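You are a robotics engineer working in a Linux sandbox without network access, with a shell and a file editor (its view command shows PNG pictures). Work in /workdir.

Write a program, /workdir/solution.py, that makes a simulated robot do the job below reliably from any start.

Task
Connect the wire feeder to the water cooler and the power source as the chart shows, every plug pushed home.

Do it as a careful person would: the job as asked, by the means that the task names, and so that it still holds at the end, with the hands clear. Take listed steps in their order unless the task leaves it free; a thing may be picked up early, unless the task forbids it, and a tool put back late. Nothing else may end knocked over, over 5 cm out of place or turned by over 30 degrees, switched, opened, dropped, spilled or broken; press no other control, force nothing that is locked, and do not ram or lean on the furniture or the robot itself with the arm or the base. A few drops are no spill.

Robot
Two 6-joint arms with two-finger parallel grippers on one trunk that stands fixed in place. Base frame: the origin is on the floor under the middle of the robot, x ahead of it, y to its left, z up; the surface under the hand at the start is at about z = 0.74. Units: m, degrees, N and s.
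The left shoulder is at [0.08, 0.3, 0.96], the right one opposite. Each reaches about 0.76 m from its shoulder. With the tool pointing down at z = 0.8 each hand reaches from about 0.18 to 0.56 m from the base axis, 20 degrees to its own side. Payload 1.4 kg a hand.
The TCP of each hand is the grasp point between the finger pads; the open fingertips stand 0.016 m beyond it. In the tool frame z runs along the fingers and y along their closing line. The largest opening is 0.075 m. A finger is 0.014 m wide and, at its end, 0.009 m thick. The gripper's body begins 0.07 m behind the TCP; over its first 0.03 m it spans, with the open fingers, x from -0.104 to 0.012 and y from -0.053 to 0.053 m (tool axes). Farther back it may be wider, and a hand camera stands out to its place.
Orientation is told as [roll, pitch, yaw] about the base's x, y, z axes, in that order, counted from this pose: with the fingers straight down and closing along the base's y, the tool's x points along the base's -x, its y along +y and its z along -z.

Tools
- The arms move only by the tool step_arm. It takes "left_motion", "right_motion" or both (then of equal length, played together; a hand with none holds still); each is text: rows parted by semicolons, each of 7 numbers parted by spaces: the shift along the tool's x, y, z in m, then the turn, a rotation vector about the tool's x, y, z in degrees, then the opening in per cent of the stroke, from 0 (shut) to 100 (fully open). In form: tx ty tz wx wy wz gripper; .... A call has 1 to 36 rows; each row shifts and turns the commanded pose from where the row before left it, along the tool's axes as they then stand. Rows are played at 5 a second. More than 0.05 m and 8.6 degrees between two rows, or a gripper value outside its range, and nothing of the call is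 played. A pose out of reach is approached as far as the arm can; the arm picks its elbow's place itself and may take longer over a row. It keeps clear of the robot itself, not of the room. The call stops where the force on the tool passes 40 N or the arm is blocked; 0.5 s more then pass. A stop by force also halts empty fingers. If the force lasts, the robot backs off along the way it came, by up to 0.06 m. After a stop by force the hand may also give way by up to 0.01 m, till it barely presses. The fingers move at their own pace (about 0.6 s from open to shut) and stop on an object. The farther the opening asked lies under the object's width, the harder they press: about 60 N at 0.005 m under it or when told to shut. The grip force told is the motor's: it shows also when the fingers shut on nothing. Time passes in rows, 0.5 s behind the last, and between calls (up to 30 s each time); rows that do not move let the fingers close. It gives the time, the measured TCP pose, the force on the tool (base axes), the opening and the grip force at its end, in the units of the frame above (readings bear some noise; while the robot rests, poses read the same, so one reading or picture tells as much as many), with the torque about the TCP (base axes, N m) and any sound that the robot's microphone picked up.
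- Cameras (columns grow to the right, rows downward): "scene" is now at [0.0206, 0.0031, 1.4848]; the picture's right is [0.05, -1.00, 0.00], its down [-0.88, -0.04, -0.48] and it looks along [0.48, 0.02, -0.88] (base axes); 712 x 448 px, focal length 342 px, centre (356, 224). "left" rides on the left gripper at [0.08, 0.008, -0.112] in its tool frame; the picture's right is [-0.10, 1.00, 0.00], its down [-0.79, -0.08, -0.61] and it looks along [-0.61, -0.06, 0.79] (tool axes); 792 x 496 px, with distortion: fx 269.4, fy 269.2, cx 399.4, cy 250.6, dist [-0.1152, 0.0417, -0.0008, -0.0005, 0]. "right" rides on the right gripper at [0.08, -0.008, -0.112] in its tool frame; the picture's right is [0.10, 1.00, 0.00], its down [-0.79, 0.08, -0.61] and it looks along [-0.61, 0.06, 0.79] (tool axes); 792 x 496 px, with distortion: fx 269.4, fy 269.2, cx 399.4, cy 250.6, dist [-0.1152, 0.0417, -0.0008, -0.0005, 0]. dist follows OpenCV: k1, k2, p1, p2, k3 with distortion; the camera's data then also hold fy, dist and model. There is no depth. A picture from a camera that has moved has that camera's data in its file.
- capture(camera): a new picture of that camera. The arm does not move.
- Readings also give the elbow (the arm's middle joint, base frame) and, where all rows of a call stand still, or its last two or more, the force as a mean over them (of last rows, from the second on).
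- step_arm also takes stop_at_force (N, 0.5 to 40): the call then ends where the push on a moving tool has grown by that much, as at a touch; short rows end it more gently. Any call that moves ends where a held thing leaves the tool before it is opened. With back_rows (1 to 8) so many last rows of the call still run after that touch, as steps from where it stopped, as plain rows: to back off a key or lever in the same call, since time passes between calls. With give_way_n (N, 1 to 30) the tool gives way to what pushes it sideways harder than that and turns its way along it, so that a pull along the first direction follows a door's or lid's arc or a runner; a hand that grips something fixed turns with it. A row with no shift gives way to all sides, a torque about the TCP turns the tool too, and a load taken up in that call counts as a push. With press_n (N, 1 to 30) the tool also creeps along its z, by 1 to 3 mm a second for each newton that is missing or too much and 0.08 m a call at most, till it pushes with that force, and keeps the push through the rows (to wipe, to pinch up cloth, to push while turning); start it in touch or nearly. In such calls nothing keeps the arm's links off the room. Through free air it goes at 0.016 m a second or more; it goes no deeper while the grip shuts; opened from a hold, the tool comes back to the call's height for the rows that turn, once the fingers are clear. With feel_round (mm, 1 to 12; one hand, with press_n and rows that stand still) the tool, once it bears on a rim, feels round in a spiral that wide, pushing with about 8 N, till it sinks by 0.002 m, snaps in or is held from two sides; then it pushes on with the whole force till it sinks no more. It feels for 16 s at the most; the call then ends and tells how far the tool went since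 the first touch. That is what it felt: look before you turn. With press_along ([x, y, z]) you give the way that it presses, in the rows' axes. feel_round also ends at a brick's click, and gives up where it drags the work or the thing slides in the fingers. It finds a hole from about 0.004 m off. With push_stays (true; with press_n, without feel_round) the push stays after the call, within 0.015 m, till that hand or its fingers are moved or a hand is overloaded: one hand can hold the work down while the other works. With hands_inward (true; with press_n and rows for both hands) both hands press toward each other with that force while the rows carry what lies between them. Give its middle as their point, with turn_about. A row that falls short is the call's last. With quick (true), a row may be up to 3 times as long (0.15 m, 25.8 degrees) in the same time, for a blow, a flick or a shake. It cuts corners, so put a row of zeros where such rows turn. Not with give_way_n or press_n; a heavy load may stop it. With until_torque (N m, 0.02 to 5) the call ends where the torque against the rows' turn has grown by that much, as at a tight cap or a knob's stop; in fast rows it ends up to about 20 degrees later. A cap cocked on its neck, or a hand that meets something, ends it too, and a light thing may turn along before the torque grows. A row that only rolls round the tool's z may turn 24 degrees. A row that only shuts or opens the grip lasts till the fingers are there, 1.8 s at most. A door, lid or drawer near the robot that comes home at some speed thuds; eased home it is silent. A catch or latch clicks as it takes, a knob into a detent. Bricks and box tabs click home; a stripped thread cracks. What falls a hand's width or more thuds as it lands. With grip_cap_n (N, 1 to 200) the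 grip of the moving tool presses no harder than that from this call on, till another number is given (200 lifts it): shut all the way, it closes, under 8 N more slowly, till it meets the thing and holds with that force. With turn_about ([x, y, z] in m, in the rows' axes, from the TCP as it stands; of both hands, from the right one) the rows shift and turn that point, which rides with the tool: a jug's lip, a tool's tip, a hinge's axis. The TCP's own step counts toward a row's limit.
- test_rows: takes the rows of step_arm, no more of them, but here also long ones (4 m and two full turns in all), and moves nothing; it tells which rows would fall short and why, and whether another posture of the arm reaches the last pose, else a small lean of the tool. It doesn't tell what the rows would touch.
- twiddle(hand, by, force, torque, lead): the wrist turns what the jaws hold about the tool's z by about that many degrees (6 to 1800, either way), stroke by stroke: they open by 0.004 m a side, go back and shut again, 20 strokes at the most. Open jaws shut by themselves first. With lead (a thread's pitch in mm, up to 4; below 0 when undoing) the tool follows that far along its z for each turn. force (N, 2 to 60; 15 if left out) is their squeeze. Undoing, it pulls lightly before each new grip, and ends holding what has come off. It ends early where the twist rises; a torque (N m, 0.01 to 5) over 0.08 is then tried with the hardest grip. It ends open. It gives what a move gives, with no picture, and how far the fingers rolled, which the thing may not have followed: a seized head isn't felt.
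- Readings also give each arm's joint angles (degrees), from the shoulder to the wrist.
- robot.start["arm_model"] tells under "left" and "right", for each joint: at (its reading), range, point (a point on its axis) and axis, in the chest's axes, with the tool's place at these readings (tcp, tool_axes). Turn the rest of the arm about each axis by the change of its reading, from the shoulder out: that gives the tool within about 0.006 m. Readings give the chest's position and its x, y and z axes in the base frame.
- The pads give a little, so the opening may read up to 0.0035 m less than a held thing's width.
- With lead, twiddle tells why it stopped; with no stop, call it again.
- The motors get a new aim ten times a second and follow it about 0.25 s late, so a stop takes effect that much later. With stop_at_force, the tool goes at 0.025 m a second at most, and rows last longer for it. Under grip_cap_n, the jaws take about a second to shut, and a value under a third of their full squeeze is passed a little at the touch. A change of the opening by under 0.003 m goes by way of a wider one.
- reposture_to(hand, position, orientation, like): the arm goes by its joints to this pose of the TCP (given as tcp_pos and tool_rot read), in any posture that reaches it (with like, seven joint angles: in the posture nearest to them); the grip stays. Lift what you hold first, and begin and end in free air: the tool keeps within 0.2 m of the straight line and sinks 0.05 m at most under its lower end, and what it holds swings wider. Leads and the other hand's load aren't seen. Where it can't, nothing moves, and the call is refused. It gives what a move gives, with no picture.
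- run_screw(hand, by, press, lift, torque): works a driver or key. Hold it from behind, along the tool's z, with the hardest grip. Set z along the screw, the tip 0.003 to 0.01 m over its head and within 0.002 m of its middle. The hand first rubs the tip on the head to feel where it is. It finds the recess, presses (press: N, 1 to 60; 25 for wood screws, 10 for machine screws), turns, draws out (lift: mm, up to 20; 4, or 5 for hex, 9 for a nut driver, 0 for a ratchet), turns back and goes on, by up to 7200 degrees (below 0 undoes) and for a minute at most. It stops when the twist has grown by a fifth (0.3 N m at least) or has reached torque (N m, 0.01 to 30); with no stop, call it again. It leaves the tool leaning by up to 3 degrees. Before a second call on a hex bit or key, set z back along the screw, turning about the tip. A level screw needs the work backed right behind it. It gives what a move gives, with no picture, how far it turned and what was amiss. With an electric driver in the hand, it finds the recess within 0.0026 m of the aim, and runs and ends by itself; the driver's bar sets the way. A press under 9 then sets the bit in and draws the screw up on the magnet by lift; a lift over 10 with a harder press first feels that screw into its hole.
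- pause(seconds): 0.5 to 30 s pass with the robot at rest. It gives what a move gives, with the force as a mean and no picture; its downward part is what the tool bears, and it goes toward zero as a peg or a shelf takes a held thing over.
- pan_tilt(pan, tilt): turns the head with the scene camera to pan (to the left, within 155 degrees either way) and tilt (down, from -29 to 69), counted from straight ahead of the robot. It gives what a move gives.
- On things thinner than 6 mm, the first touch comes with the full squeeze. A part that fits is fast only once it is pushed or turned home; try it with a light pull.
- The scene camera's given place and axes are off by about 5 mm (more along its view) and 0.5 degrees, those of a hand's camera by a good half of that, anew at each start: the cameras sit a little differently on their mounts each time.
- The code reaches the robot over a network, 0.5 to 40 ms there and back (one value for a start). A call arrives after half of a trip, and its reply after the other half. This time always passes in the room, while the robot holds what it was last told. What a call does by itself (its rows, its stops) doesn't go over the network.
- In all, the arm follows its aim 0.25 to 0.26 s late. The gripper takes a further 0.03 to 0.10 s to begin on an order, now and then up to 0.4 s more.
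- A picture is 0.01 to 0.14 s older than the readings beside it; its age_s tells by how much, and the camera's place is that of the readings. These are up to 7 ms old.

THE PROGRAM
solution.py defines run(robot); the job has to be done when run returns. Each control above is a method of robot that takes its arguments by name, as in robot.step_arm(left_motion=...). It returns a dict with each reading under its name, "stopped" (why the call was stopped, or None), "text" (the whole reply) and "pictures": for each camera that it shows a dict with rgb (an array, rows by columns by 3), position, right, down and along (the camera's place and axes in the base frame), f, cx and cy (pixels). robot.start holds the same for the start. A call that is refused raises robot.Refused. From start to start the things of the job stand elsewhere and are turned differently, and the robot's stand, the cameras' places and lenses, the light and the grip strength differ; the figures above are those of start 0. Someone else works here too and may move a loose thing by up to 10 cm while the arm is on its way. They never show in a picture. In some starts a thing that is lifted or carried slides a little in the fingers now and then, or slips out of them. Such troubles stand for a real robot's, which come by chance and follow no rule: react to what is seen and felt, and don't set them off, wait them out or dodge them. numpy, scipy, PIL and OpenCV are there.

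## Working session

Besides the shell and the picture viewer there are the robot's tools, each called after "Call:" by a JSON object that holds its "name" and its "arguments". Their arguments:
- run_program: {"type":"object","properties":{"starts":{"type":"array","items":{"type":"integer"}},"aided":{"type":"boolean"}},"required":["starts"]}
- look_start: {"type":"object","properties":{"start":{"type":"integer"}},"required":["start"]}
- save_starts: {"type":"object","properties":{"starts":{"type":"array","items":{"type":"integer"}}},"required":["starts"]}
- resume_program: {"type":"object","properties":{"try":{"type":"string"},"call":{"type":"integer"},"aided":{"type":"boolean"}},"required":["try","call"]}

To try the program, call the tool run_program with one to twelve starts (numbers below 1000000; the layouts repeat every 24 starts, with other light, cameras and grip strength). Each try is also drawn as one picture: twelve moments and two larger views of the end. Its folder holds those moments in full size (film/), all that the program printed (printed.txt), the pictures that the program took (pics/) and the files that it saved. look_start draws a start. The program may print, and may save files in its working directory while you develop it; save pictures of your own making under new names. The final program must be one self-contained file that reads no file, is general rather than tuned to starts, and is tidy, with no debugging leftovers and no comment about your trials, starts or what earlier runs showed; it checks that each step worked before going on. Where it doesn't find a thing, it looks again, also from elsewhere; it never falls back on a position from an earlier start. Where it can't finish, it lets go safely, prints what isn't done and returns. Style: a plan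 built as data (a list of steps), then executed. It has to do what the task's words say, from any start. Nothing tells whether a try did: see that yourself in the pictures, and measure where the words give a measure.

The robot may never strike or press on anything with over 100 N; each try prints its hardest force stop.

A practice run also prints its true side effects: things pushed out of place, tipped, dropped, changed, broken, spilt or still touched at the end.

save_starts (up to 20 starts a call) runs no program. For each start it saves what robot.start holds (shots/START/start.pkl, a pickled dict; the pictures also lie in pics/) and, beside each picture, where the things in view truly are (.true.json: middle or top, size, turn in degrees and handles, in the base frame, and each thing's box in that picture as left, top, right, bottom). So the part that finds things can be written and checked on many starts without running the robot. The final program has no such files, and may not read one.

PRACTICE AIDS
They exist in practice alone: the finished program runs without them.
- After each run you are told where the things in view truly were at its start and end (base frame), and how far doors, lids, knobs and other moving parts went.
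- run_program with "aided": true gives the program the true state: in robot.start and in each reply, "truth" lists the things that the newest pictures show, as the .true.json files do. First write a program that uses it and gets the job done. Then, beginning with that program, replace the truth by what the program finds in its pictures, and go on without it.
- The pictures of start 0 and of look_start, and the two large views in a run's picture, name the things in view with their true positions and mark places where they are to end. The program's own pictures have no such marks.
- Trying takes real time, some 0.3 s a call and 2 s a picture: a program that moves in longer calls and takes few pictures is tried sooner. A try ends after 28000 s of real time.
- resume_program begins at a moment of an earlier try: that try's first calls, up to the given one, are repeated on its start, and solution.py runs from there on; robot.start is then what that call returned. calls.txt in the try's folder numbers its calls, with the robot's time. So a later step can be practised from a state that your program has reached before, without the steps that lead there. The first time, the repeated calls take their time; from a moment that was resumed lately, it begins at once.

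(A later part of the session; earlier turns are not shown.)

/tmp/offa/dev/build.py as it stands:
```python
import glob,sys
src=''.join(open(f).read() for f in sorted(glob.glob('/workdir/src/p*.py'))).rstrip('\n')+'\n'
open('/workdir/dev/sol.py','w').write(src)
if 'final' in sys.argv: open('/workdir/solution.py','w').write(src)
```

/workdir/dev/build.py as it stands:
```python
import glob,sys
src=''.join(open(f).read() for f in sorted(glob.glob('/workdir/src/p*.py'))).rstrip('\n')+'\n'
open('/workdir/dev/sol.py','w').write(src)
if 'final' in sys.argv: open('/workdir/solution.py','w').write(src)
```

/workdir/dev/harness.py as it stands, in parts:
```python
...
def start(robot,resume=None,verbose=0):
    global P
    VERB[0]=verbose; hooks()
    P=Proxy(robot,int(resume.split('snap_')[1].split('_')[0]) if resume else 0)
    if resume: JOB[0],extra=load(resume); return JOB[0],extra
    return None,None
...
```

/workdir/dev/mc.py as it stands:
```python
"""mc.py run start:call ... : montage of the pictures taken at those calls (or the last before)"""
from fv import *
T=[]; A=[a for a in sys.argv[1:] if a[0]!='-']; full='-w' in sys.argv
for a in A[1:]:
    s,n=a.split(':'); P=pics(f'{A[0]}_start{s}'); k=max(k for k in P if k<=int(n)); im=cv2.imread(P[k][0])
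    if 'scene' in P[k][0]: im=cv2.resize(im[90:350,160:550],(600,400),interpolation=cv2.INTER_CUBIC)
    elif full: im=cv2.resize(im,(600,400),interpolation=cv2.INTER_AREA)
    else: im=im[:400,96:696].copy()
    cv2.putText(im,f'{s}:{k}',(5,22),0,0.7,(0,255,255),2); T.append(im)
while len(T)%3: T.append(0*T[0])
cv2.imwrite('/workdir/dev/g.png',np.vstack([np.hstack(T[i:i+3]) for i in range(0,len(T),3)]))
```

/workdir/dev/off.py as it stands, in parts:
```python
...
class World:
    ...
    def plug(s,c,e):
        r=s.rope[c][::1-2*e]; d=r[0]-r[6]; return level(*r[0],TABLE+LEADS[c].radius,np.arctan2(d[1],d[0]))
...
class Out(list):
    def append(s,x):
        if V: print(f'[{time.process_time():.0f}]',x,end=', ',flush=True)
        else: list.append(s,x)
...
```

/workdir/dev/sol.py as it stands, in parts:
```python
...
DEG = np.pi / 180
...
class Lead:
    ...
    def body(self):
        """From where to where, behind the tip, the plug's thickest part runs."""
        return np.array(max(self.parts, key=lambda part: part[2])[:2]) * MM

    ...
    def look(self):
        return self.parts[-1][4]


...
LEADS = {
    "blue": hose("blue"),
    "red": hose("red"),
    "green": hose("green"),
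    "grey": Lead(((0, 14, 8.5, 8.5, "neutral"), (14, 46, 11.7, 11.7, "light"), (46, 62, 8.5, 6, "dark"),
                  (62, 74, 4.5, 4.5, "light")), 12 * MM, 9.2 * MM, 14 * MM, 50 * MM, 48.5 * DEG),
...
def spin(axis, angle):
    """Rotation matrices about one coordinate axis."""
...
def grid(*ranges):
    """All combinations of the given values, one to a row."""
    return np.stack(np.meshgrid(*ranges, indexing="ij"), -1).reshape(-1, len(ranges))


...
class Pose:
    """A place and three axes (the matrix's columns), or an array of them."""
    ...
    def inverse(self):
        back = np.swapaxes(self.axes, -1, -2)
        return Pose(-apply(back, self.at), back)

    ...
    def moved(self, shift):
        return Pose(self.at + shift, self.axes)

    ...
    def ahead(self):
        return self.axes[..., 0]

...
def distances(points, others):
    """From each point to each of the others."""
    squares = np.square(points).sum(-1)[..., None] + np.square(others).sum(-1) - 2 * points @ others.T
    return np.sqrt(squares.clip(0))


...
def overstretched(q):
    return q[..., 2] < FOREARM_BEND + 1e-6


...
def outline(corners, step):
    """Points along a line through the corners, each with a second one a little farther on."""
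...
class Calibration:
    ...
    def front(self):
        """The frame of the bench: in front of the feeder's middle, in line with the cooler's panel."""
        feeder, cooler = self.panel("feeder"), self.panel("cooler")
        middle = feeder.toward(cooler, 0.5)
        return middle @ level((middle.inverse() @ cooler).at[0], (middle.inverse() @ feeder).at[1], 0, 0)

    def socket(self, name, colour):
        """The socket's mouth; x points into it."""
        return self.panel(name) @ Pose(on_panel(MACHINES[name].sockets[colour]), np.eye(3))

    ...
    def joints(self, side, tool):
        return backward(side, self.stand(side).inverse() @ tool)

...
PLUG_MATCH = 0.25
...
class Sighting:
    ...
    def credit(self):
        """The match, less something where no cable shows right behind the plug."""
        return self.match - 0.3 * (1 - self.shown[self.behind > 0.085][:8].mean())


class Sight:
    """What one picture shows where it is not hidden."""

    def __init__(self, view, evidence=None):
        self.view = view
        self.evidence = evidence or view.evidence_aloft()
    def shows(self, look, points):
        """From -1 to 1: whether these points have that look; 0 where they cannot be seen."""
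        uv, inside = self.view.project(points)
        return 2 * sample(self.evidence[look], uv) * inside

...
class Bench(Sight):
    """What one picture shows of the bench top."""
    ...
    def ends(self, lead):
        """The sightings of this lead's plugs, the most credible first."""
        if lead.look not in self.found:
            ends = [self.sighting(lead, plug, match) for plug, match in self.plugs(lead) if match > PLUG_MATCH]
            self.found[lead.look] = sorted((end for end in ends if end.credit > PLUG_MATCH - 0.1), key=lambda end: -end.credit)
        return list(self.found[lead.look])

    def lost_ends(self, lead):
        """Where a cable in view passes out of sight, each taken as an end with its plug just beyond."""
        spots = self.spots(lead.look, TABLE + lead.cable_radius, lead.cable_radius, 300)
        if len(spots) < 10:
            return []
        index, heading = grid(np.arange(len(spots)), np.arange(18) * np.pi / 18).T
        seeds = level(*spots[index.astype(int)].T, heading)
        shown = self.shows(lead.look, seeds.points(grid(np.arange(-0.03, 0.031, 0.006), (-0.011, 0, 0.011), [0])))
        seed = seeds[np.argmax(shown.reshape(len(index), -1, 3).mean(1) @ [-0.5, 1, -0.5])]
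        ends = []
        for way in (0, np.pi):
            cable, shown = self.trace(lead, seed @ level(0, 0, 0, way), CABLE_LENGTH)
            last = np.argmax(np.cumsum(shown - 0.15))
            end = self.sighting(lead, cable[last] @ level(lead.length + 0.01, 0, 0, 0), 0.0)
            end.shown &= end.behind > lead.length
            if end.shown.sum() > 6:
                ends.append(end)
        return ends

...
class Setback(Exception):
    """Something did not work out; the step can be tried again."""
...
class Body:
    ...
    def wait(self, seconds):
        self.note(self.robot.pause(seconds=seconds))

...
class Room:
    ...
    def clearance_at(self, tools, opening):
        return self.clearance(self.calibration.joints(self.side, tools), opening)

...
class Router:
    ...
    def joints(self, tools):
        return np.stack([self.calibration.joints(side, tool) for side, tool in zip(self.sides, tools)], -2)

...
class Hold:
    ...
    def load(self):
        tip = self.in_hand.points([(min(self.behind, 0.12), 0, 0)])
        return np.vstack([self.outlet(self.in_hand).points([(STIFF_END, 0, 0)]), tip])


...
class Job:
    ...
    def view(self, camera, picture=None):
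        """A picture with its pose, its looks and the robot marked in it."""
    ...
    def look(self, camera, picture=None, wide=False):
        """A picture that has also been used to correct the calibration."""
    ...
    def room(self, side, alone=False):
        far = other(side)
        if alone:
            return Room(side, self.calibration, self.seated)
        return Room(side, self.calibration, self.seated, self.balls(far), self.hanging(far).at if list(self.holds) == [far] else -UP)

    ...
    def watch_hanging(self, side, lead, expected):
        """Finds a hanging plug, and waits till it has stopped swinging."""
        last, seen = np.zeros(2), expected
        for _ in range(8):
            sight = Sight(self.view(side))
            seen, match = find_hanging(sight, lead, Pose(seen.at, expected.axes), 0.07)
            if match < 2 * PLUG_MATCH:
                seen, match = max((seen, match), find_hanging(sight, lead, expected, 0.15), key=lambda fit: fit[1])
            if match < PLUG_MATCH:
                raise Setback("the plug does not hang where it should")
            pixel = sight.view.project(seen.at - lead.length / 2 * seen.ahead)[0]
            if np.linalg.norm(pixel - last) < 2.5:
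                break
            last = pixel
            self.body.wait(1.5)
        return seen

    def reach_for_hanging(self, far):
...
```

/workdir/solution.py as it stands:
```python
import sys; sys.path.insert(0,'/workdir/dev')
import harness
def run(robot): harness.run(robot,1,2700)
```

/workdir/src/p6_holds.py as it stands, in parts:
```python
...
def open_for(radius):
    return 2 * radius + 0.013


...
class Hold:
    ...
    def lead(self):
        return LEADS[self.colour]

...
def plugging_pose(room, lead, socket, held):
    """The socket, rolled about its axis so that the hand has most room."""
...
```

```bash
cd /workdir; python3 - <<'E'
import sys; sys.path.insert(0,'dev'); from ed import Ed
e=Ed('p6')
e.cut('def plugging_pose','def moving_holds','''def plugging_pose(room, lead, socket, held):
    """The socket, rolled about its axis so that the hand has most room. If the hand would meet the panel, it is also tipped."""
    rolls, tips = grid(np.arange(-50, 51, 5), (0, 2, 4)).T * DEG
    mouths = socket @ Pose(np.zeros(3), spin(0, rolls) @ spin(1, -tips))
    gap = np.min([room.clearance_at(mouths.moved(depth * socket.ahead) @ held.inverse(), opening)
                  for depth, opening in ((lead.pin, open_for(lead.radius)), (-0.04, 2 * lead.radius))], 0)
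    gap[overstretched(room.calibration.joints(room.side, mouths.moved(0.04 * socket.ahead) @ held.inverse()))] = -1
    return mouths[np.argmax(np.minimum(gap, 0.008) + 2 * np.minimum(gap - 0.003, 0) - 0.005 * np.abs(rolls) - 0.12 * tips)]


''')
e.sub("return abs(error.ahead[2]) > 0.25 or","return abs(error.ahead[2]) > np.sin(8.5 * DEG) or")
E
python3 dev/build.py; cd runs; for a in "54 158 206" "55 44 66" "55 365 397" "59 617 646" "54 310 342"; do set -- $a; echo "#### $1"; awk -F'[[ ]' -v a=$2 -v b=$3 '$2>=a && $2<=b' 034_start$1/log.txt | cut -c1-150; done
```

```text
#### 54
[158 271s] carry L 16/-17@-3 h63 dip-50 r-30 R 24/-21@-93 h19 dip60 r-15
[161 280s] take R
[163 281s] fit 1 m0.94 moved [ -8.8  -7.2 -32.8] [ 2.7 -2.8] tilt 4.1 b-0.0  T(-2 -3.5 35.3) tilt 4
[165 284s] fit 1 m0.81 moved [11.9  3.3 77.7] [-3.9 -6.3] tilt 7.7 b-0.3  T(-14 4.3 1.9) tilt 7
[167 287s] fit 1 m0.75 moved [-16.7  27.2 -73.6] [0.9 7.5] tilt 7.2 b-0.6  T(3 -8.3 -6.8) tilt 6
[169 290s] fit 1 m0.86 moved [-16.6 -54.7  60.2] [ 0.3 -1. ] tilt 1.4 b-0.7  T(15 -8.5 4.2) tilt 11
[171 294s] fit 1 m0.33 moved [18.6 33.2 -9.5] [ 7.9 -3.7] tilt 8.9 b0.2  T(6 23.4 -19.2) tilt 1
[171 294s] fit 1 m0.42 moved [ 0.3  1.6 11.8] [ 2.2 -4.9] tilt 5.7 b-0.9  T(-9 21.3 -10.2) tilt 1
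[173 298s] fit 1 m0.86 moved [ -1.8  56.6 -33.9] [ 1.1 10.2] tilt 9.9 b0.3  T(-8 -6.3 1.6) tilt 6
[175 301s] fit 1 m-0.56 moved [ 8.5 76.8 10.7] [-0.9 19. ] tilt 18.7 b-3.2  T(-92 -185.0 38.8) tilt 14
[175 301s] fit 1 m0.84 moved [-23.6 -76.   20.5] [ -4.8 -19.8] tilt 20.7 b1.0  T(0 9.3 4.1) tilt 14
[177 306s] fit 1 m-0.00 moved [33.5 24.  77.3] [18.8 -4.4] tilt 19.5 b6.4  T(7 136.1 -106.4) tilt 10
[177 306s] fit 1 m0.88 moved [-10.6  76.1  -1.1] [-0.8  9.8] tilt 9.5 b1.3  T(1 -1.2 -3.5) tilt 10
[178 310s] carry L 25/-17@-1 h62 dip-50 r-31
[180 312s] fit 1 m-0.03 moved [12.2  0.9 -6.5] [-2.1  9.4] tilt 9.3 b-0.0  T(-14 -33.6 7.8) tilt 5
[180 312s] fit 1 m0.48 moved [ 6.7  0.5 -1.6] [11.9 10.8] tilt 15.9 b3.5  T(-10 -33.8 1.1) tilt 5
[182 316s] fit 1 m-0.07 moved [ 26.3 -74.1  82.4] [  5.4 -12.2] tilt 13.7 b-1.4  T(-16 -81.5 -78.4) tilt 13
[182 316s] fit 1 m0.75 moved [ -36.3 -138.8   -4.5] [-2.7 -6.8] tilt 7.7 b0.2  T(28 -1.7 2.6) tilt 13
[184 321s] fit 1 m0.84 moved [  6.2  75.  -45.4] [10.1  0.5] tilt 10.1 b5.5  T(24 16.0 58.5) tilt 2
[186 324s] fit 1 m0.70 moved [-12.5 -71.7  49.8] [  3.2 -10.3] tilt 11.1 b0.5  T(35 -3.8 0.7) tilt 14
[188 327s] fit 1 m0.00 moved [-59.1 -43.2 -86.1] [-0.  0.] tilt 0.3 b0.0  T(102 192.1 106.9) tilt 12
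[188 327s] fit 1 m0.40 moved [  8.  -26.2   5.9] [8.1 0.6] tilt 8.1 b-1.8  T(-10 31.8 8.4) tilt 12
[190 331s] fit 1 m0.42 moved [-32.6 -64.5  15.5] [ 10.  -14.4] tilt 17.8 b-0.6  T(22 32.9 -10.1) tilt 0
[190 331s] fit 1 m0.46 moved [-10.7 -96.6   4.1] [  4.6 -14. ] tilt 15.0 b0.4  T(5 35.1 -0.5) tilt 0
[192 336s] fit 1 m0.76 moved [  0.2 -11.5  -3.5] [ -0.2 -15.9] tilt 16.3 b-0.2  T(7 14.8 -2.2) tilt 6
[194 339s] fit 1 m0.72 moved [ 2.9 50.   7.4] [  6.1 -10. ] tilt 12.1 b-0.3  T(10 15.8 -2.5) tilt 1
[195 342s] hangs [ 0. -0.  2.]
[201 347s] fit 3 m0.43 moved [-39.5  -3.   18.8] [-0.2  8.6] tilt 6.2 b-3.7 TTT T(52 -9.8 -22.8) tilt 3
[204 353s] shut 0.0
[204 353s] !! Setback: the fingers did not close on it alone
#### 55
[44 93s] carry L 10/-8@33 h66 dip-40 r-60 R 16/-21@-72 h22 dip45 r15
[47 101s] take R
[49 103s] fit 1 m0.77 moved [-19.2   6.1   4.2] [3.4 3.3] tilt 4.4 b-2.0  T(14 -4.0 -15.2) tilt 4
[51 106s] fit 1 m0.82 moved [10.3  8.3 18.6] [1.  1.5] tilt 1.5 b-0.5  T(3 0.4 -3.7) tilt 2
[51 106s] fit 1 m0.76 moved [-18.7  15.8  26.2] [-2.5  2.3] tilt 3.4 b-0.5  T(12 1.0 -10.2) tilt 2
[53 110s] fit 1 m0.82 moved [  3.8 -24.6 -13.8] [ 1.9 -3.5] tilt 4.1 b-1.5  T(7 1.0 -4.0) tilt 4
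[55 114s] fit 1 m0.86 moved [ 1.9  2.1 -1.1] [ 3.1 -4.5] tilt 5.6 b1.6  T(5 1.4 -1.5) tilt 5
[55 114s] hangs [-1. -1.  1.]
[61 119s] fit 3 m0.71 moved [-14.9  -1.1   9. ] [-2.7  1.6] tilt 3.6 b0.2 TTT T(20 2.9 -10.7) tilt 5
[65 126s] shut 0.0158
[65 126s] !! Setback: the fingers did not close on it alone
#### 55
[365 613s] carry R 11/-3@-12 h64 dip-50 r30 L 15/+5@63 h21 dip45 r-30
[368 622s] take L
[370 623s] fit 1 m-0.55 moved [ 15.9   1.  -56.4] [ 2.5 -1.3] tilt 2.7 b-0.9  T(-73 100.0 27.6) tilt 6
[370 623s] fit 1 m0.60 moved [-53.1 -98.8 -40.2] [-2.6 -8.2] tilt 8.3 b0.9  T(-28 199.4 15.2) tilt 6
[372 628s] fit 1 m0.65 moved [  5.4  -0.8 -12.3] [ 3.7 -8.7] tilt 9.2 b2.1  T(-37 187.3 43.7) tilt 5
[372 628s] carry R 21/+3@-2 h60 dip-50 r29
[374 632s] fit 1 m-0.38 moved [ 16.3  -6.  -31.8] [  9.8 -20.8] tilt 22.7 b2.6  T(-95 173.8 30.4) tilt 2
[374 632s] fit 1 m0.13 moved [ -36.  -138.4  -13.6] [-10.3  -5.6] tilt 11.6 b-0.7  T(3 329.2 19.2) tilt 2
[374 632s] !! Setback: the plug does not hang where it should
[375 640s] hoist R
[375 640s] carry R 17/+11@78 h59 r-90
[376 649s] carry R 13/-3@3 h64 dip-50 r15
[377 655s] take L
[379 660s] fit 1 m0.76 moved [ -5.1 -11.4  28.8] [-1.  -1.4] tilt 1.4 b-2.8  T(6 1.3 -0.4) tilt 5
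[381 664s] fit 1 m0.69 moved [-10.1   5.4 -27. ] [-1.8  2.9] tilt 3.7 b1.7  T(15 -4.4 -2.6) tilt 2
[383 667s] fit 1 m0.74 moved [ 2.1 -9.  21.5] [-4.  -1.8] tilt 4.2 b-1.6  T(14 -1.2 -1.9) tilt 4
[385 670s] fit 1 m0.83 moved [ 15.2  10.5 -28.6] [-5.3  1.3] tilt 5.5 b0.7  T(-0 0.1 10.6) tilt 3
[387 673s] fit 1 m0.81 moved [-4.7  0.6  1.5] [-6.5  3.2] tilt 7.3 b1.0  T(4 -1.4 5.7) tilt 3
[387 673s] hangs [0. 1. 0.]
[393 679s] fit 3 m0.59 moved [-10.    2.4  13.4] [ 2.  -1.5] tilt 4.8 b-0.9 TTT T(14 -3.4 -7.2) tilt 3
[396 685s] shut 0.0138
[396 685s] !! Setback: the fingers did not close on it alone
#### 59
[619 1259s] take L
[622 1270s] fit 1 m0.07 moved [27.5 64.  81.6] [7. 4.] tilt 7.9 b0.4  T(-30 17.2 -44.1) tilt 15
[622 1270s] fit 1 m0.84 moved [ 9.8 98.  35.1] [-2.8 17.2] tilt 17.4 b1.4  T(-24 -12.7 7.6) tilt 15
[624 1275s] fit 1 m-0.07 moved [ 24.  -42.7  43.7] [3.6 9.2] tilt 9.8 b-3.4  T(-33 -68.3 -136.9) tilt 8
[624 1275s] fit 1 m0.77 moved [ 13.7   0.6 -53.9] [1.6 4.5] tilt 4.7 b1.4  T(-12 -9.4 -1.2) tilt 8
[626 1280s] fit 1 m0.74 moved [-27.7   9.7  30.4] [1.6 1.4] tilt 1.9 b0.8  T(17 -3.2 -22.0) tilt 7
[628 1284s] fit 1 m0.79 moved [  0.8 -38.1  72.6] [-2.8 -5.6] tilt 6.4 b1.7  T(11 -1.1 -3.8) tilt 10
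[630 1287s] fit 1 m0.72 moved [  0.   41.4 -52.4] [3.3 1.2] tilt 3.2 b-0.8  T(18 -0.0 -13.7) tilt 3
[632 1290s] fit 1 m0.75 moved [ -3.2 -28.3  24.1] [-1.  -1.3] tilt 1.9 b1.4  T(19 -4.3 -9.7) tilt 4
[634 1294s] fit 1 m0.72 moved [-0.4  5.6  3.4] [ 0.1 -2.3] tilt 2.4 b-0.6  T(20 -1.7 -12.1) tilt 3
[636 1298s] fit 1 m0.80 moved [  5.4   7.8 -12. ] [ 0.3 -1.4] tilt 1.5 b1.6  T(16 -1.9 -7.8) tilt 2
[639 1310s] hangs [-1. -0.  1.]
[645 1315s] fit 3 m-0.24 moved [ 13.6 -19.6  23.4] [-5.  -7.6] tilt 9.5 b-3.1 TTT T(5 -14.6 0.9) tilt 5
[645 1315s] !! Setback: the plug does not hang still
#### 54
[312 547s] take R
[314 548s] fit 1 m1.03 moved [-31.  -74.8 -11.2] [ -6.4 -16.9] tilt 18.4 b-3.3  T(-18 -14.0 22.5) tilt 6
[316 551s] fit 1 m0.98 moved [ 17.6  -5.4 -27.7] [ -3.9 -21.4] tilt 22.1 b-0.5  T(-38 -5.7 41.0) tilt 5
[316 551s] fit 1 m0.93 moved [-39.5  99.7  14.3] [ 7.7 -9.2] tilt 12.2 b6.4  T(15 -179.8 -11.5) tilt 5
[318 555s] fit 1 m1.01 moved [13.9 11.8  9.2] [ -2.9 -18.4] tilt 19.0 b-0.8  T(-49 -19.5 15.2) tilt 2
[320 558s] fit 1 m1.00 moved [  2.2   5.9 -20.9] [  2.1 -19.4] tilt 19.8 b3.2  T(-51 -24.0 31.4) tilt 2
[322 561s] fit 1 m0.98 moved [13.   9.1  6.1] [ -4.  -19.5] tilt 20.3 b2.7  T(-59 -25.2 34.7) tilt 2
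[324 565s] fit 1 m0.98 moved [-6.8 13.8  7.5] [ -2.1 -19. ] tilt 19.4 b1.1  T(-51 -24.3 23.7) tilt 3
[324 565s] carry L 12/-18@3 h64 dip-50 r-44
[326 568s] fit 1 m0.92 moved [  2.7 -11.1 -40.7] [ -4.3 -18.6] tilt 19.4 b1.1  T(-54 -10.3 46.7) tilt 5
[326 568s] fit 1 m0.91 moved [ 12.8 -15.3 -46.3] [  0.6 -18. ] tilt 18.3 b1.8  T(-69 -9.4 47.4) tilt 5
[328 572s] fit 1 m0.92 moved [ 24.5  -1.5 -37. ] [ -5.8 -15.8] tilt 17.2 b2.0  T(-77 -1.0 79.1) tilt 4
[328 572s] fit 1 m1.00 moved [-19.5  -4.5 -41.5] [  2.6 -17. ] tilt 17.5 b0.3  T(-37 -7.9 35.5) tilt 4
[330 576s] fit 1 m0.93 moved [2.2 8.9 5.7] [  6.2 -19.3] tilt 20.5 b-3.2  T(-39 -7.5 27.7) tilt 4
[330 576s] fit 1 m0.91 moved [ 16.4 -20.7 -98.9] [  1.4 -17.9] tilt 18.3 b0.5  T(-77 -2.1 91.7) tilt 4
[332 580s] fit 1 m0.93 moved [12.3  6.2 -7.8] [  2.4 -18.9] tilt 19.4 b3.0  T(-49 -5.7 38.8) tilt 3
[332 580s] fit 1 m0.88 moved [-39.1   6.5  36.9] [  5.3 -20. ] tilt 20.9 b0.1  T(-9 -9.4 -45.5) tilt 3
[332 580s] hangs [-11.   7.   1.]
[338 588s] fit 3 m0.41 moved [-13.4  -8.    6. ] [ 2.9 10.1] tilt 12.3 b3.3 TTT T(-38 1.6 30.0) tilt 3
[342 596s] shut 0.0227
[342 596s] taken 0.0227 [-0.1  0.   3.3]
```

```bash
cd /workdir/dev; python3 mc.py -w 034 54:163 54:201 54:314 55:61 55:370 55:374 55:393 59:645 57:196
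```

```text
(no output)
```

View /workdir/dev/g.png

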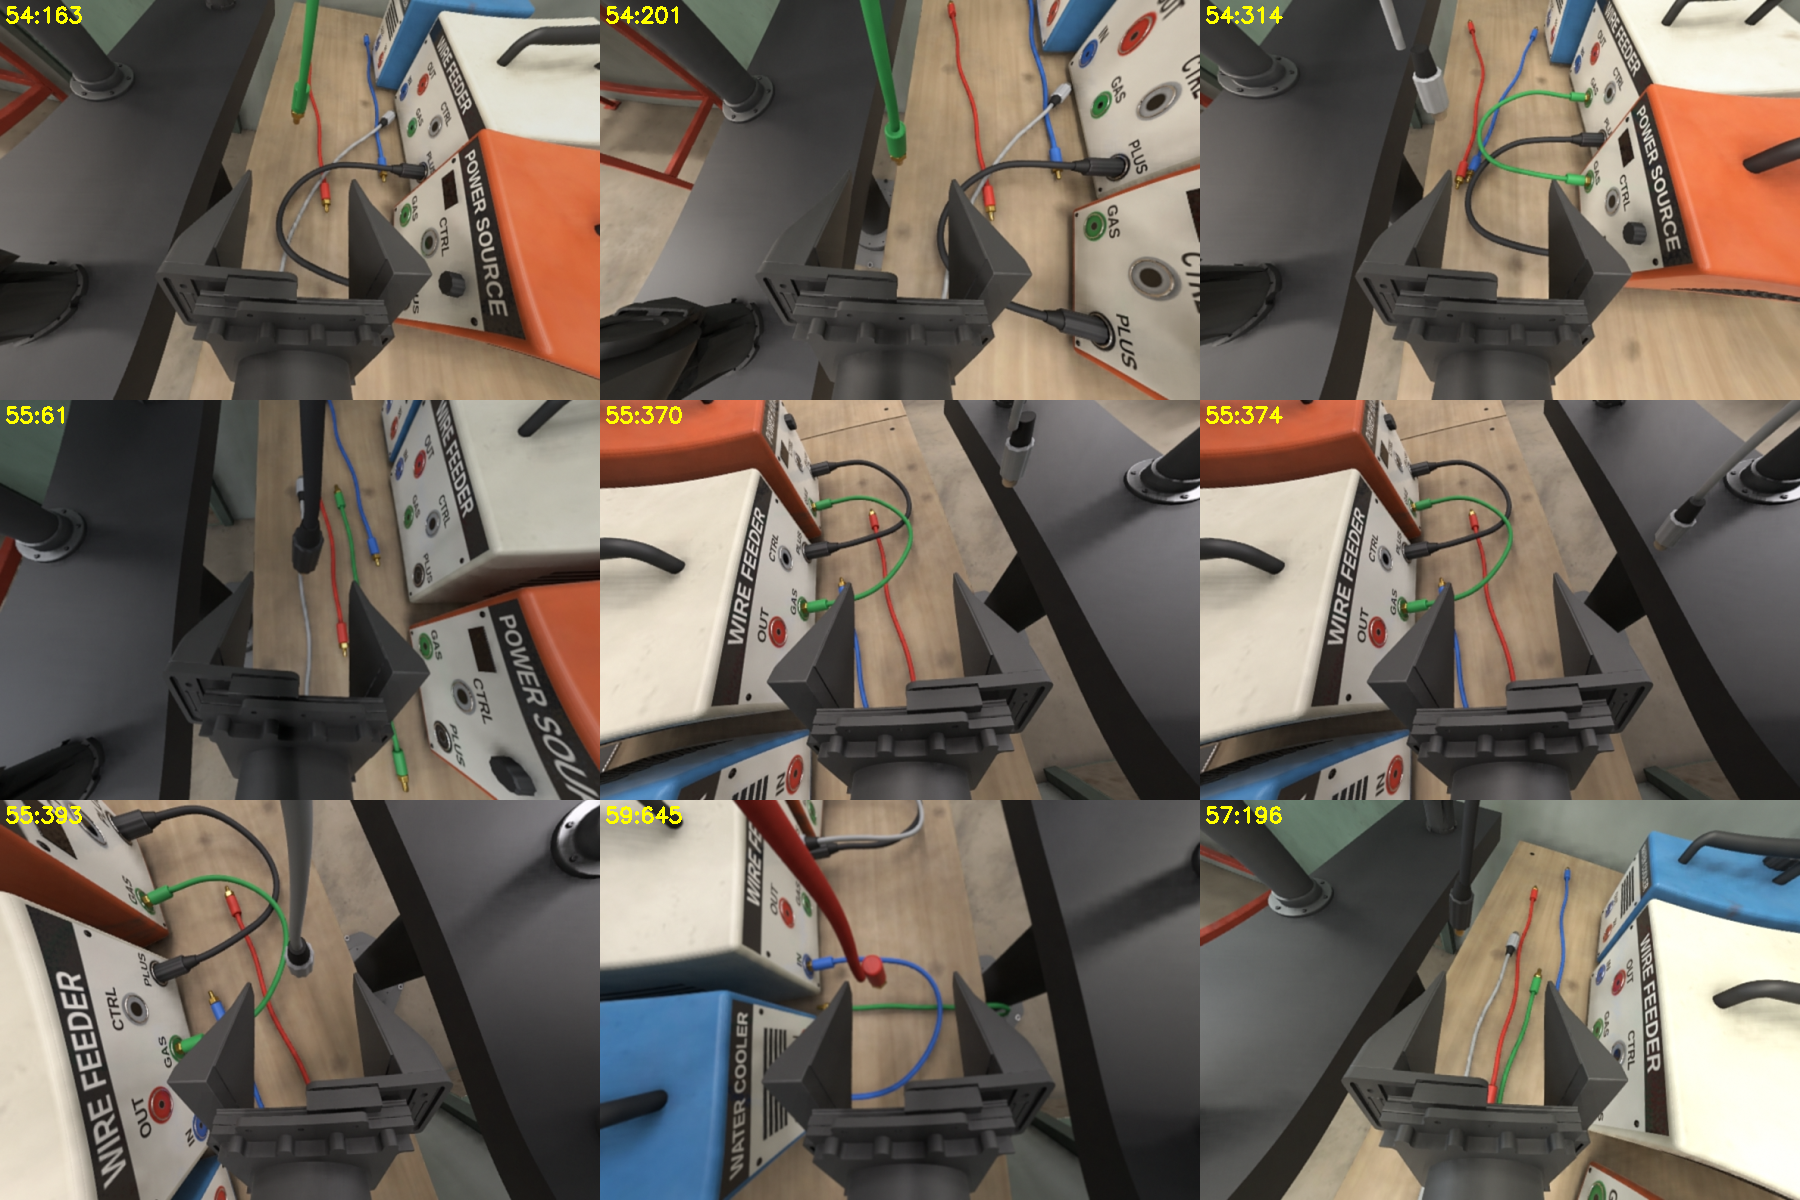

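```bash
cd /workdir; sed -n 150,170p src/p2_view.py; sed -n 75,90p src/p3_calib.py; python3 - <<'E'
import sys; sys.path.insert(0,'dev'); from ed import Ed
e=Ed('p7')
e.sub("""        for _ in range(8):
            sight = Sight(self.view(side))""","""        for _ in range(10):
            sight = Sight(self.view(side))""")
e.sub("""            if np.linalg.norm(pixel - last) < 2.5:
                break
            last = pixel
            self.body.wait(1.5)
        return seen
""","""            if np.linalg.norm(pixel - last) < 2.5:
                return seen
            last = pixel
            self.body.wait(1.5)
        raise Setback("the plug keeps swinging")
""")
e.sub("""        if match < PLUG_MATCH:
            raise Setback("the plug does not hang still")""","""        if match < 2 * PLUG_MATCH:
            raise Setback("the plug does not hang still")""")
e=Ed('p4')
e.sub('''        return self.match - 0.3 * (1 - self.shown[self.behind > 0.085][:8].mean())
''','''        return self.match - 0.3 * (1 - self.shown[self.behind > 0.085][:8].mean())

    @property
    def course(self):
        """Points close together from the plug's tip to where the cable no longer shows."""
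        corners = np.vstack([self.plug.at, self.spine.at[:np.argmax(np.cumsum(self.shown - 0.4)) + 1]])
        return outline(corners, 0.003)[:, 0]
''')
e.sub('''    def lost_ends(self, lead):''','''    def crossing(self, upper, lower):
        """The points where one lead lies on another."""
        over, under = (np.vstack([np.zeros((0, 3))] + [end.course for end in self.ends(lead)[:2]]) for lead in (upper, lower))
        points = over[(distances(over[:, :2], under[:, :2]) < 0.004).any(1)]
        return points if (self.shows(upper.look, points) - self.shows(lower.look, points)).sum() > 0 else points[:0]

    def lost_ends(self, lead):''')
E
python3 dev/build.py; cd dev; cat > rid.py <<'E'
import sys,pickle; sys.path.insert(0,'/workdir/dev')
from sol import *
for n in map(int,sys.argv[1:]):
    class R: pass
    r=R(); r.start=pickle.load(open(f'/workdir/shots/{n}/start.pkl','rb')); job=Job(r); b=Bench(job.look('scene',r.start['pictures']['scene']),job.calibration)
    out=[]
    for u in LEADS:
        for l in LEADS:
            if u!=l:
                x=b.crossing(LEADS[u],LEADS[l])
                if len(x): p=job.calibration.front.inverse().points(x).mean(0); out.append(f'{u}>{l} {-p[0]*100:.0f}/{p[1]*100:.0f} n{len(x)}')
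    print(n,[len(b.ends(l)) for l in LEADS.values()],*out,sep=' | ',flush=True)
E
(python3 rid.py 0 1 2 3 4 5 6 7 8 9 10 11 > a.txt 2>&1 &); python3 rid.py 12 13 14 15 16 17 18 19 20 21 22 23 > b.txt 2>&1; sleep 3; cat a.txt b.txt
```

```text
    marks = score(crowd)
    return crowd[np.argmax(marks)], marks.max()


def outline(corners, step):
    """Points along a line through the corners, each with a second one a little farther on."""
    points = []
    for a, b in zip(corners[:-1], corners[1:]):
        count = max(1, round(np.linalg.norm(b - a) / step))
        at = a + (np.arange(count)[:, None] + 0.5) / count * (b - a)
        points.append(np.stack([at, at + 0.01 * step * unit(b - a)], 1))
    return np.vstack(points)


def edge_normals(view, edges):
    """The edges' pixels, the normals from their dark side to their bright side, and which are in view."""
    uv, inside = view.pixels(edges)
    along = unit(uv[:, 1] - uv[:, 0] + 1e-12)
    return uv[:, 0], np.stack([-along[:, 1], along[:, 0]], -1), inside[:, 0]


    def panel(self, name, state=None):
        x, y, heading = (self.state if state is None else state)[self.SLOTS[name]]
        return level(x, y, SOCKET_ROW, heading)

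    @property
    def front(self):
        """The frame of the bench: in front of the feeder's middle, in line with the cooler's panel."""
        feeder, cooler = self.panel("feeder"), self.panel("cooler")
        middle = feeder.toward(cooler, 0.5)
        return middle @ level((middle.inverse() @ cooler).at[0], (middle.inverse() @ feeder).at[1], 0, 0)

    def socket(self, name, colour):
        """The socket's mouth; x points into it."""
        return self.panel(name) @ Pose(on_panel(MACHINES[name].sockets[colour]), np.eye(3))

    def stand(self, side, state=None):
Traceback (most recent call last):
  File "/workdir/dev/rid.py", line 10, in <module>
    x=b.crossing(LEADS[u],LEADS[l])
  File "/workdir/dev/sol.py", line 1032, in crossing
    return points if (self.shows(upper.look, points) - self.shows(lower.look, points)).sum() > 0 else points[:0]
                      ~~~~~~~~~~^^^^^^^^^^^^^^^^^^^^
  File "/workdir/dev/sol.py", line 902, in shows
    return 2 * sample(self.evidence[look], uv) * inside
               ~~~~~~^^^^^^^^^^^^^^^^^^^^^^^^^
  File "/workdir/dev/sol.py", line 337, in sample
    out = cv2.remap(image, rows, None, cv2.INTER_LINEAR, borderMode=cv2.BORDER_REPLICATE)
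cv2.error: OpenCV(4.12.0) /io/opencv/modules/imgproc/src/imgwarp.cpp:1703: error: (-215:Assertion failed) !_map1.empty() in function 'remap'

Traceback (most recent call last):
  File "/workdir/dev/rid.py", line 10, in <module>
    x=b.crossing(LEADS[u],LEADS[l])
  File "/workdir/dev/sol.py", line 1032, in crossing
    return points if (self.shows(upper.look, points) - self.shows(lower.look, points)).sum() > 0 else points[:0]
                      ~~~~~~~~~~^^^^^^^^^^^^^^^^^^^^
  File "/workdir/dev/sol.py", line 902, in shows
    return 2 * sample(self.evidence[look], uv) * inside
               ~~~~~~^^^^^^^^^^^^^^^^^^^^^^^^^
  File "/workdir/dev/sol.py", line 337, in sample
    out = cv2.remap(image, rows, None, cv2.INTER_LINEAR, borderMode=cv2.BORDER_REPLICATE)
cv2.error: OpenCV(4.12.0) /io/opencv/modules/imgproc/src/imgwarp.cpp:1703: error: (-215:Assertion failed) !_map1.empty() in function 'remap'
```

```bash
cd /workdir; ls; wc -l src/*.py; cat src/p1_model.py
```

```text
dev
old
pics
runs
shots
solution.py
src
start0
   320 src/p1_model.py
   200 src/p2_view.py
   242 src/p3_calib.py
   320 src/p4_leads.py
   279 src/p5_motion.py
   377 src/p6_holds.py
   598 src/p7_job.py
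  2336 total
"""Connect the wire feeder to the water cooler and the power source as the chart shows.

The job is a list of steps (see make_plan), one for each plug. Lengths are in metres and angles in
radians. The arms' readings are some degrees off, so every picture of the machines' front panels
also refines a calibration, and all planning is done in the calibrated frame.
"""
from contextlib import suppress
from dataclasses import dataclass, field, replace

import cv2
import numpy as np
from scipy.ndimage import maximum_filter1d, median_filter
from scipy.sparse.csgraph import dijkstra
from scipy.spatial.transform import Rotation

MM = 1e-3
DEG = np.pi / 180
UP = np.array([0.0, 0.0, 1.0])

# ------------------------------------------------------------------------------ the things

TABLE = 0.74
SOCKET_ROW = TABLE + 0.055
WALL = 0.32  # from the middle of the cooler to the bench's left end

# The chart: each lead joins two sockets, which are ringed in its colour.
CHART = {
    "blue": (("feeder", "IN"), ("cooler", "OUT")),
    "red": (("feeder", "OUT"), ("cooler", "IN")),
    "green": (("feeder", "GAS"), ("power", "GAS")),
    "grey": (("feeder", "CTRL"), ("power", "CTRL")),
    "black": (("feeder", "PLUS"), ("power", "PLUS")),
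}


@dataclass
class Design:
    """A machine. Places on its front panel are in mm: to the right of its middle, and above its
    lower row of sockets."""
    width: float
    depth: float
    top: float
    paint: str
    sockets: dict
    screws: tuple
    band: tuple
    prints: tuple = ()
    knobs: tuple = ()


MACHINES = {
    "cooler": Design(0.17, 0.24, 0.94, "blue", {"blue": (-40, 0), "red": (40, 0)},
                     screws=(72, -33, 99.5), band=(-78, 78, 111, 137),
                     prints=tuple((-56, 56, v - 2.3, v + 2.3) for v in (56, 65, 74.2, 83.3, 92.3))),
    "feeder": Design(0.29, 0.27, 0.94, "",
                     {"blue": (-110, 0), "red": (-55, 60), "green": (0, 0), "grey": (55, 60),
                      "black": (110, 0)},
                     screws=(131, -33, 99), band=(-136.5, 136.5, 110, 136.5)),
    "power": Design(0.20, 0.30, 0.96, "red", {"green": (-62, 0), "grey": (0, 60), "black": (62, 0)},
                    screws=(86, -33, 118), band=(-92, 92, 127.7, 155),
                    prints=((-75.6, -31.4, 95.3, 116.4),), knobs=((56, 103),)),
}
RING_RADIUS = 19.3 * MM


@dataclass
class Lead:
    """A lead and how its plugs are held. The parts of a plug run from its tip backward, each as
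    (start, end, radius at the start, radius at the end, look) in mm; the last is the cable. The rear is the
    radius of what looks dark when the thickest part is seen from behind."""
    parts: tuple
    radius: float
    rear: float
    pin: float
    hold_at: float
    lean: float

    @property
    def length(self):
        return self.parts[-1][0] * MM

    @property
    def body(self):
        """From where to where, behind the tip, the plug's thickest part runs."""
        return np.array(max(self.parts, key=lambda part: part[2])[:2]) * MM

    @property
    def cable_radius(self):
        return self.parts[-1][2] * MM

    @property
    def look(self):
        return self.parts[-1][4]


def hose(colour):
    return Lead(((0, 14, 3.5, 3.5, "brass"), (14, 23, 8.3, 8.3, "brass"), (23, 56, 9, 9, colour),
                 (56, 68, 4.5, 4.5, colour)), 9 * MM, 9 * MM, 14 * MM, 53 * MM, 47 * DEG)


LEADS = {
    "blue": hose("blue"),
    "red": hose("red"),
    "green": hose("green"),
    "grey": Lead(((0, 14, 8.5, 8.5, "neutral"), (14, 46, 11.7, 11.7, "light"), (46, 62, 8.5, 6, "dark"),
                  (62, 74, 4.5, 4.5, "light")), 12 * MM, 9.2 * MM, 14 * MM, 50 * MM, 48.5 * DEG),
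    "black": Lead(((0, 20, 6, 6, "brass"), (20, 64, 12.5, 12.5, "dark"), (64, 82, 9.7, 6.5, "dark"),
                   (82, 94, 5, 5, "dark")), 13 * MM, 12.6 * MM, 20 * MM, 62 * MM, 46 * DEG),
}
CABLE_LENGTH = 0.444
STIFF_END = 0.04  # so much of a cable goes straight on from where it is held
BEND_LENGTH = 0.105  # along so much of a hanging cable its slant falls to a third

# ------------------------------------------------------------------------------ geometry


def unit(v):
    return v / np.linalg.norm(v, axis=-1, keepdims=True)


def wrapped(angle):
    return (angle + np.pi) % (2 * np.pi) - np.pi


def spin(axis, angle):
    """Rotation matrices about one coordinate axis."""
    angle = np.asarray(angle, float)
    i, j = (axis + 1) % 3, (axis + 2) % 3
    m = np.zeros(angle.shape + (3, 3))
    m[..., axis, axis] = 1
    m[..., i, i] = m[..., j, j] = np.cos(angle)
    m[..., j, i] = np.sin(angle)
    m[..., i, j] = -np.sin(angle)
    return m


def turn(vector):
    return Rotation.from_rotvec(vector).as_matrix()


def turn_vector(matrix):
    return Rotation.from_matrix(matrix).as_rotvec()


def apply(axes, v):
    return (axes @ np.asarray(v, float)[..., None])[..., 0]


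def grid(*ranges):
    """All combinations of the given values, one to a row."""
    return np.stack(np.meshgrid(*ranges, indexing="ij"), -1).reshape(-1, len(ranges))


@dataclass
class Pose:
    """A place and three axes (the matrix's columns), or an array of them."""
    at: np.ndarray
    axes: np.ndarray

    def __post_init__(self):
        if self.at.shape != self.axes.shape[:-1]:
            shape = np.broadcast_shapes(self.at.shape, self.axes.shape[:-1])
            self.at, self.axes = np.broadcast_to(self.at, shape), np.broadcast_to(self.axes, shape + (3,))

    def __matmul__(self, other):
        return Pose(self.at + apply(self.axes, other.at), self.axes @ other.axes)

    def __getitem__(self, index):
        return Pose(self.at[index], self.axes[index])

    def inverse(self):
        back = np.swapaxes(self.axes, -1, -2)
        return Pose(-apply(back, self.at), back)

    def points(self, local):
        return self.at[..., None, :] + np.asarray(local, float) @ np.swapaxes(self.axes, -1, -2)

    def moved(self, shift):
        return Pose(self.at + shift, self.axes)

    def nudged(self, twist):
        """Shifted and turned by six numbers in its own axes."""
        return self @ Pose(np.asarray(twist, float)[..., :3], turn(np.asarray(twist, float)[..., 3:]))

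    def toward(self, other, share):
        share = np.asarray(share, float)[..., None]
        return Pose(self.at + share * (other.at - self.at),
                    self.axes @ turn(share * turn_vector(self.axes.T @ other.axes)))

    @property
    def ahead(self):
        return self.axes[..., 0]

    @property
    def heading(self):
        return np.arctan2(self.axes[..., 1, 0], self.axes[..., 0, 0])


def distances(points, others):
    """From each point to each of the others."""
    squares = np.square(points).sum(-1)[..., None] + np.square(others).sum(-1) - 2 * points @ others.T
    return np.sqrt(squares.clip(0))


def level(x, y, z, heading):
    x, y, z, heading = np.broadcast_arrays(x, y, z, heading)
    return Pose(np.stack([x, y, z], -1).astype(float), spin(2, heading))


def on_panel(places):
    """Panel places (mm) in the panel's frame, whose x points into the machine."""
    places = np.asarray(places, float) * MM
    return np.stack([0 * places[..., 0], -places[..., 0], places[..., 1]], -1)


def tool_axes(heading, lean, roll=0.0):
    """Fingers down, leaning toward the heading and rolled about it; the jaws close across it."""
    return spin(2, heading) @ spin(0, roll) @ spin(1, np.pi - np.asarray(lean, float))


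@dataclass
class Box:
    pose: Pose
    low: tuple
    high: tuple

    def distance(self, points):
        middle, half = np.add(self.high, self.low) / 2, np.subtract(self.high, self.low) / 2
        out = np.abs((points - self.pose.at) @ self.pose.axes - middle) - half
        return np.linalg.norm(np.maximum(out, 0), axis=-1) + np.minimum(out.max(-1), 0)

    def hit_by(self, origin, rays):
        """How far each ray goes before it enters the box (infinite if it misses)."""
        origin = (origin - self.pose.at) @ self.pose.axes
        rays = rays @ self.pose.axes + 1e-9
        a, b = (self.low - origin) / rays, (self.high - origin) / rays
        enter, leave = np.minimum(a, b).max(-1), np.maximum(a, b).min(-1)
        return np.where((enter < leave) & (enter > 0), enter, np.inf)


# ------------------------------------------------------------------------------ the robot

SIDES = {"left": 1, "right": -1}
STROKE = 0.075
UPPER_ARM, FOREARM, FOREARM_BEND, WRIST_LINK = 0.26405, 0.25224, 13.76 * DEG, 0.0741
WRIST_TO_TCP = np.array([0.0441, 0.0, 0.1662])
JOINT_RANGE = np.array([[-140, 140], [-88, 118], [21, 175], [-88, 88], [2, 178], [-118, 118]]) * DEG
JOINT_STIFFNESS = np.array([400, 400, 400, 20, 20, 20])
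BASE = level(0, 0, 0, 0)
TRUNK = (Box(BASE, (-0.09, -0.44, 0.805), (0.16, 0.44, 0.862)),
         Box(BASE, (-0.12, -0.12, 0.0), (0.10, 0.12, 0.81)),
         Box(BASE, (-0.12, -0.05, 0.86), (0.03, 0.05, 1.40)))
SHOULDERS = tuple(Box(level(0.06, 0.3 * way, 0.86, 0), (-0.05, -0.05, 0), (0.06, 0.05, 0.1)) for way in (-1, 1))

# Balls (x, y, z, radius in mm, tool frame) that fill one finger, from its pad, and the gripper.
FINGER_BALLS = MM * np.array([
    (0, 4, 11, 7), (-2, 7, -10, 9), (-22, 6, -10, 8), (-4, 12, -36, 12), (-28, 12, -36, 12),
    (-50, 8, -34, 9), (-1, 17, -56, 9), (-45, 17, -56, 9), (-70, 8, -47, 8), (-93, 5, -56, 8),
    (-93, 18, -56, 8)])
GRIPPER_BALLS = MM * np.array(
    [(x, y, -74, 11) for x in (-6, -35, -64, -92) for y in (-43, -15, 15, 43)]
    + [(-88, 0, -92, 16), (-44, 0, -105, 30), (-44, 0, -140, 30), (-44, 0, -175, 30),
       (20, 0, -118, 8), (50, 0, -118, 8), (85, 0, -118, 16)])
WRIST_BALLS = MM * np.array(
    [(x, 22 * np.cos(a), 22 * np.sin(a), 16) for x in (-60, -88) for a in np.arange(6) * np.pi / 3]
    + [(-45, 0, -40, 22), (0, -15, -74, 36), (0, 15, -74, 36)])


def skeleton(side, q):
    """The shoulder, the forearm's frame at the elbow, the wrist's frame and the tool."""
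    q1, q2, q3, q4, q5, q6 = np.moveaxis(np.asarray(q, float), -1, 0)
    plane = spin(2, -q1)
    shoulder = np.array([0.06, 0.3 * SIDES[side], 0.96]) + 0.02 * plane[..., 0]
    elbow = Pose(shoulder + UPPER_ARM * (plane @ spin(1, q2))[..., 2], plane @ spin(1, q2 + q3))
    wrist_axes = plane @ spin(1, q2 + q3 + q4)
    wrist = Pose(elbow.at + FOREARM * (plane @ spin(1, q2 + q3 - FOREARM_BEND))[..., 2]
                 + WRIST_LINK * wrist_axes[..., 2], wrist_axes)
    axes = wrist_axes @ spin(0, np.pi / 2 - q5) @ spin(2, -q6)
    return shoulder, elbow, wrist, Pose(wrist.at + axes @ WRIST_TO_TCP, axes)


def forward(side, q):
    return skeleton(side, q)[-1]


def backward(side, tool):
    """The joint angles for a tool pose, elbow up. Where it is too far away, the elbow is stretched beyond its range."""
    wrist = tool.at - tool.axes @ WRIST_TO_TCP - [0.06, 0.3 * SIDES[side], 0.96]
    azimuth = np.arctan2(wrist[..., 1], wrist[..., 0])
    m = spin(2, -azimuth) @ tool.axes
    pitch = np.arctan2(m[..., 0, 2], m[..., 2, 2])
    out = np.hypot(wrist[..., 0], wrist[..., 1]) - 0.02 - WRIST_LINK * np.sin(pitch)
    up = wrist[..., 2] - WRIST_LINK * np.cos(pitch)
    bend = np.arccos(np.clip((out ** 2 + up ** 2 - UPPER_ARM ** 2 - FOREARM ** 2) / (2 * UPPER_ARM * FOREARM), -1, 1))
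    q2 = np.arctan2(out, up) - np.arctan2(FOREARM * np.sin(bend), UPPER_ARM + FOREARM * np.cos(bend))
    q3 = bend + FOREARM_BEND
    return np.stack([-azimuth, q2, q3, wrapped(pitch - q2 - q3), np.pi / 2 + np.arcsin(np.clip(m[..., 1, 2], -1, 1)),
                     -np.arctan2(m[..., 1, 0], m[..., 1, 1])], -1)


def overstretched(q):
    return q[..., 2] < FOREARM_BEND + 1e-6


def hand_balls(opening):
    finger = FINGER_BALLS + [0, opening / 2, 0, 0]
    return np.vstack([finger, finger * [1, -1, 1, 1], GRIPPER_BALLS])


def arm_balls(side, q, opening):
    """Centres and radii of balls that fill an arm: the hand's first, the upper arm's last."""
    shoulder, elbow, wrist, tool = skeleton(side, q)
    hand = hand_balls(opening)
    forearm = [(-0.06, 0, z) for z in (0.2, 0.15, 0.1, 0.05)] + [(-0.02, 0, 0)]
    upper = shoulder[..., None, :] + np.array([[0.8], [0.6], [0.4], [0.2]]) * (elbow.at - shoulder)[..., None, :]
    centres = [tool.points(hand[:, :3]), wrist.points(WRIST_BALLS[:, :3]), elbow.points(forearm), upper]
    radii = [hand[:, 3], WRIST_BALLS[:, 3], [0.035, 0.035, 0.038, 0.055, 0.068], [0.04] * 4]
    return np.concatenate(centres, -2), np.concatenate(radii)
```

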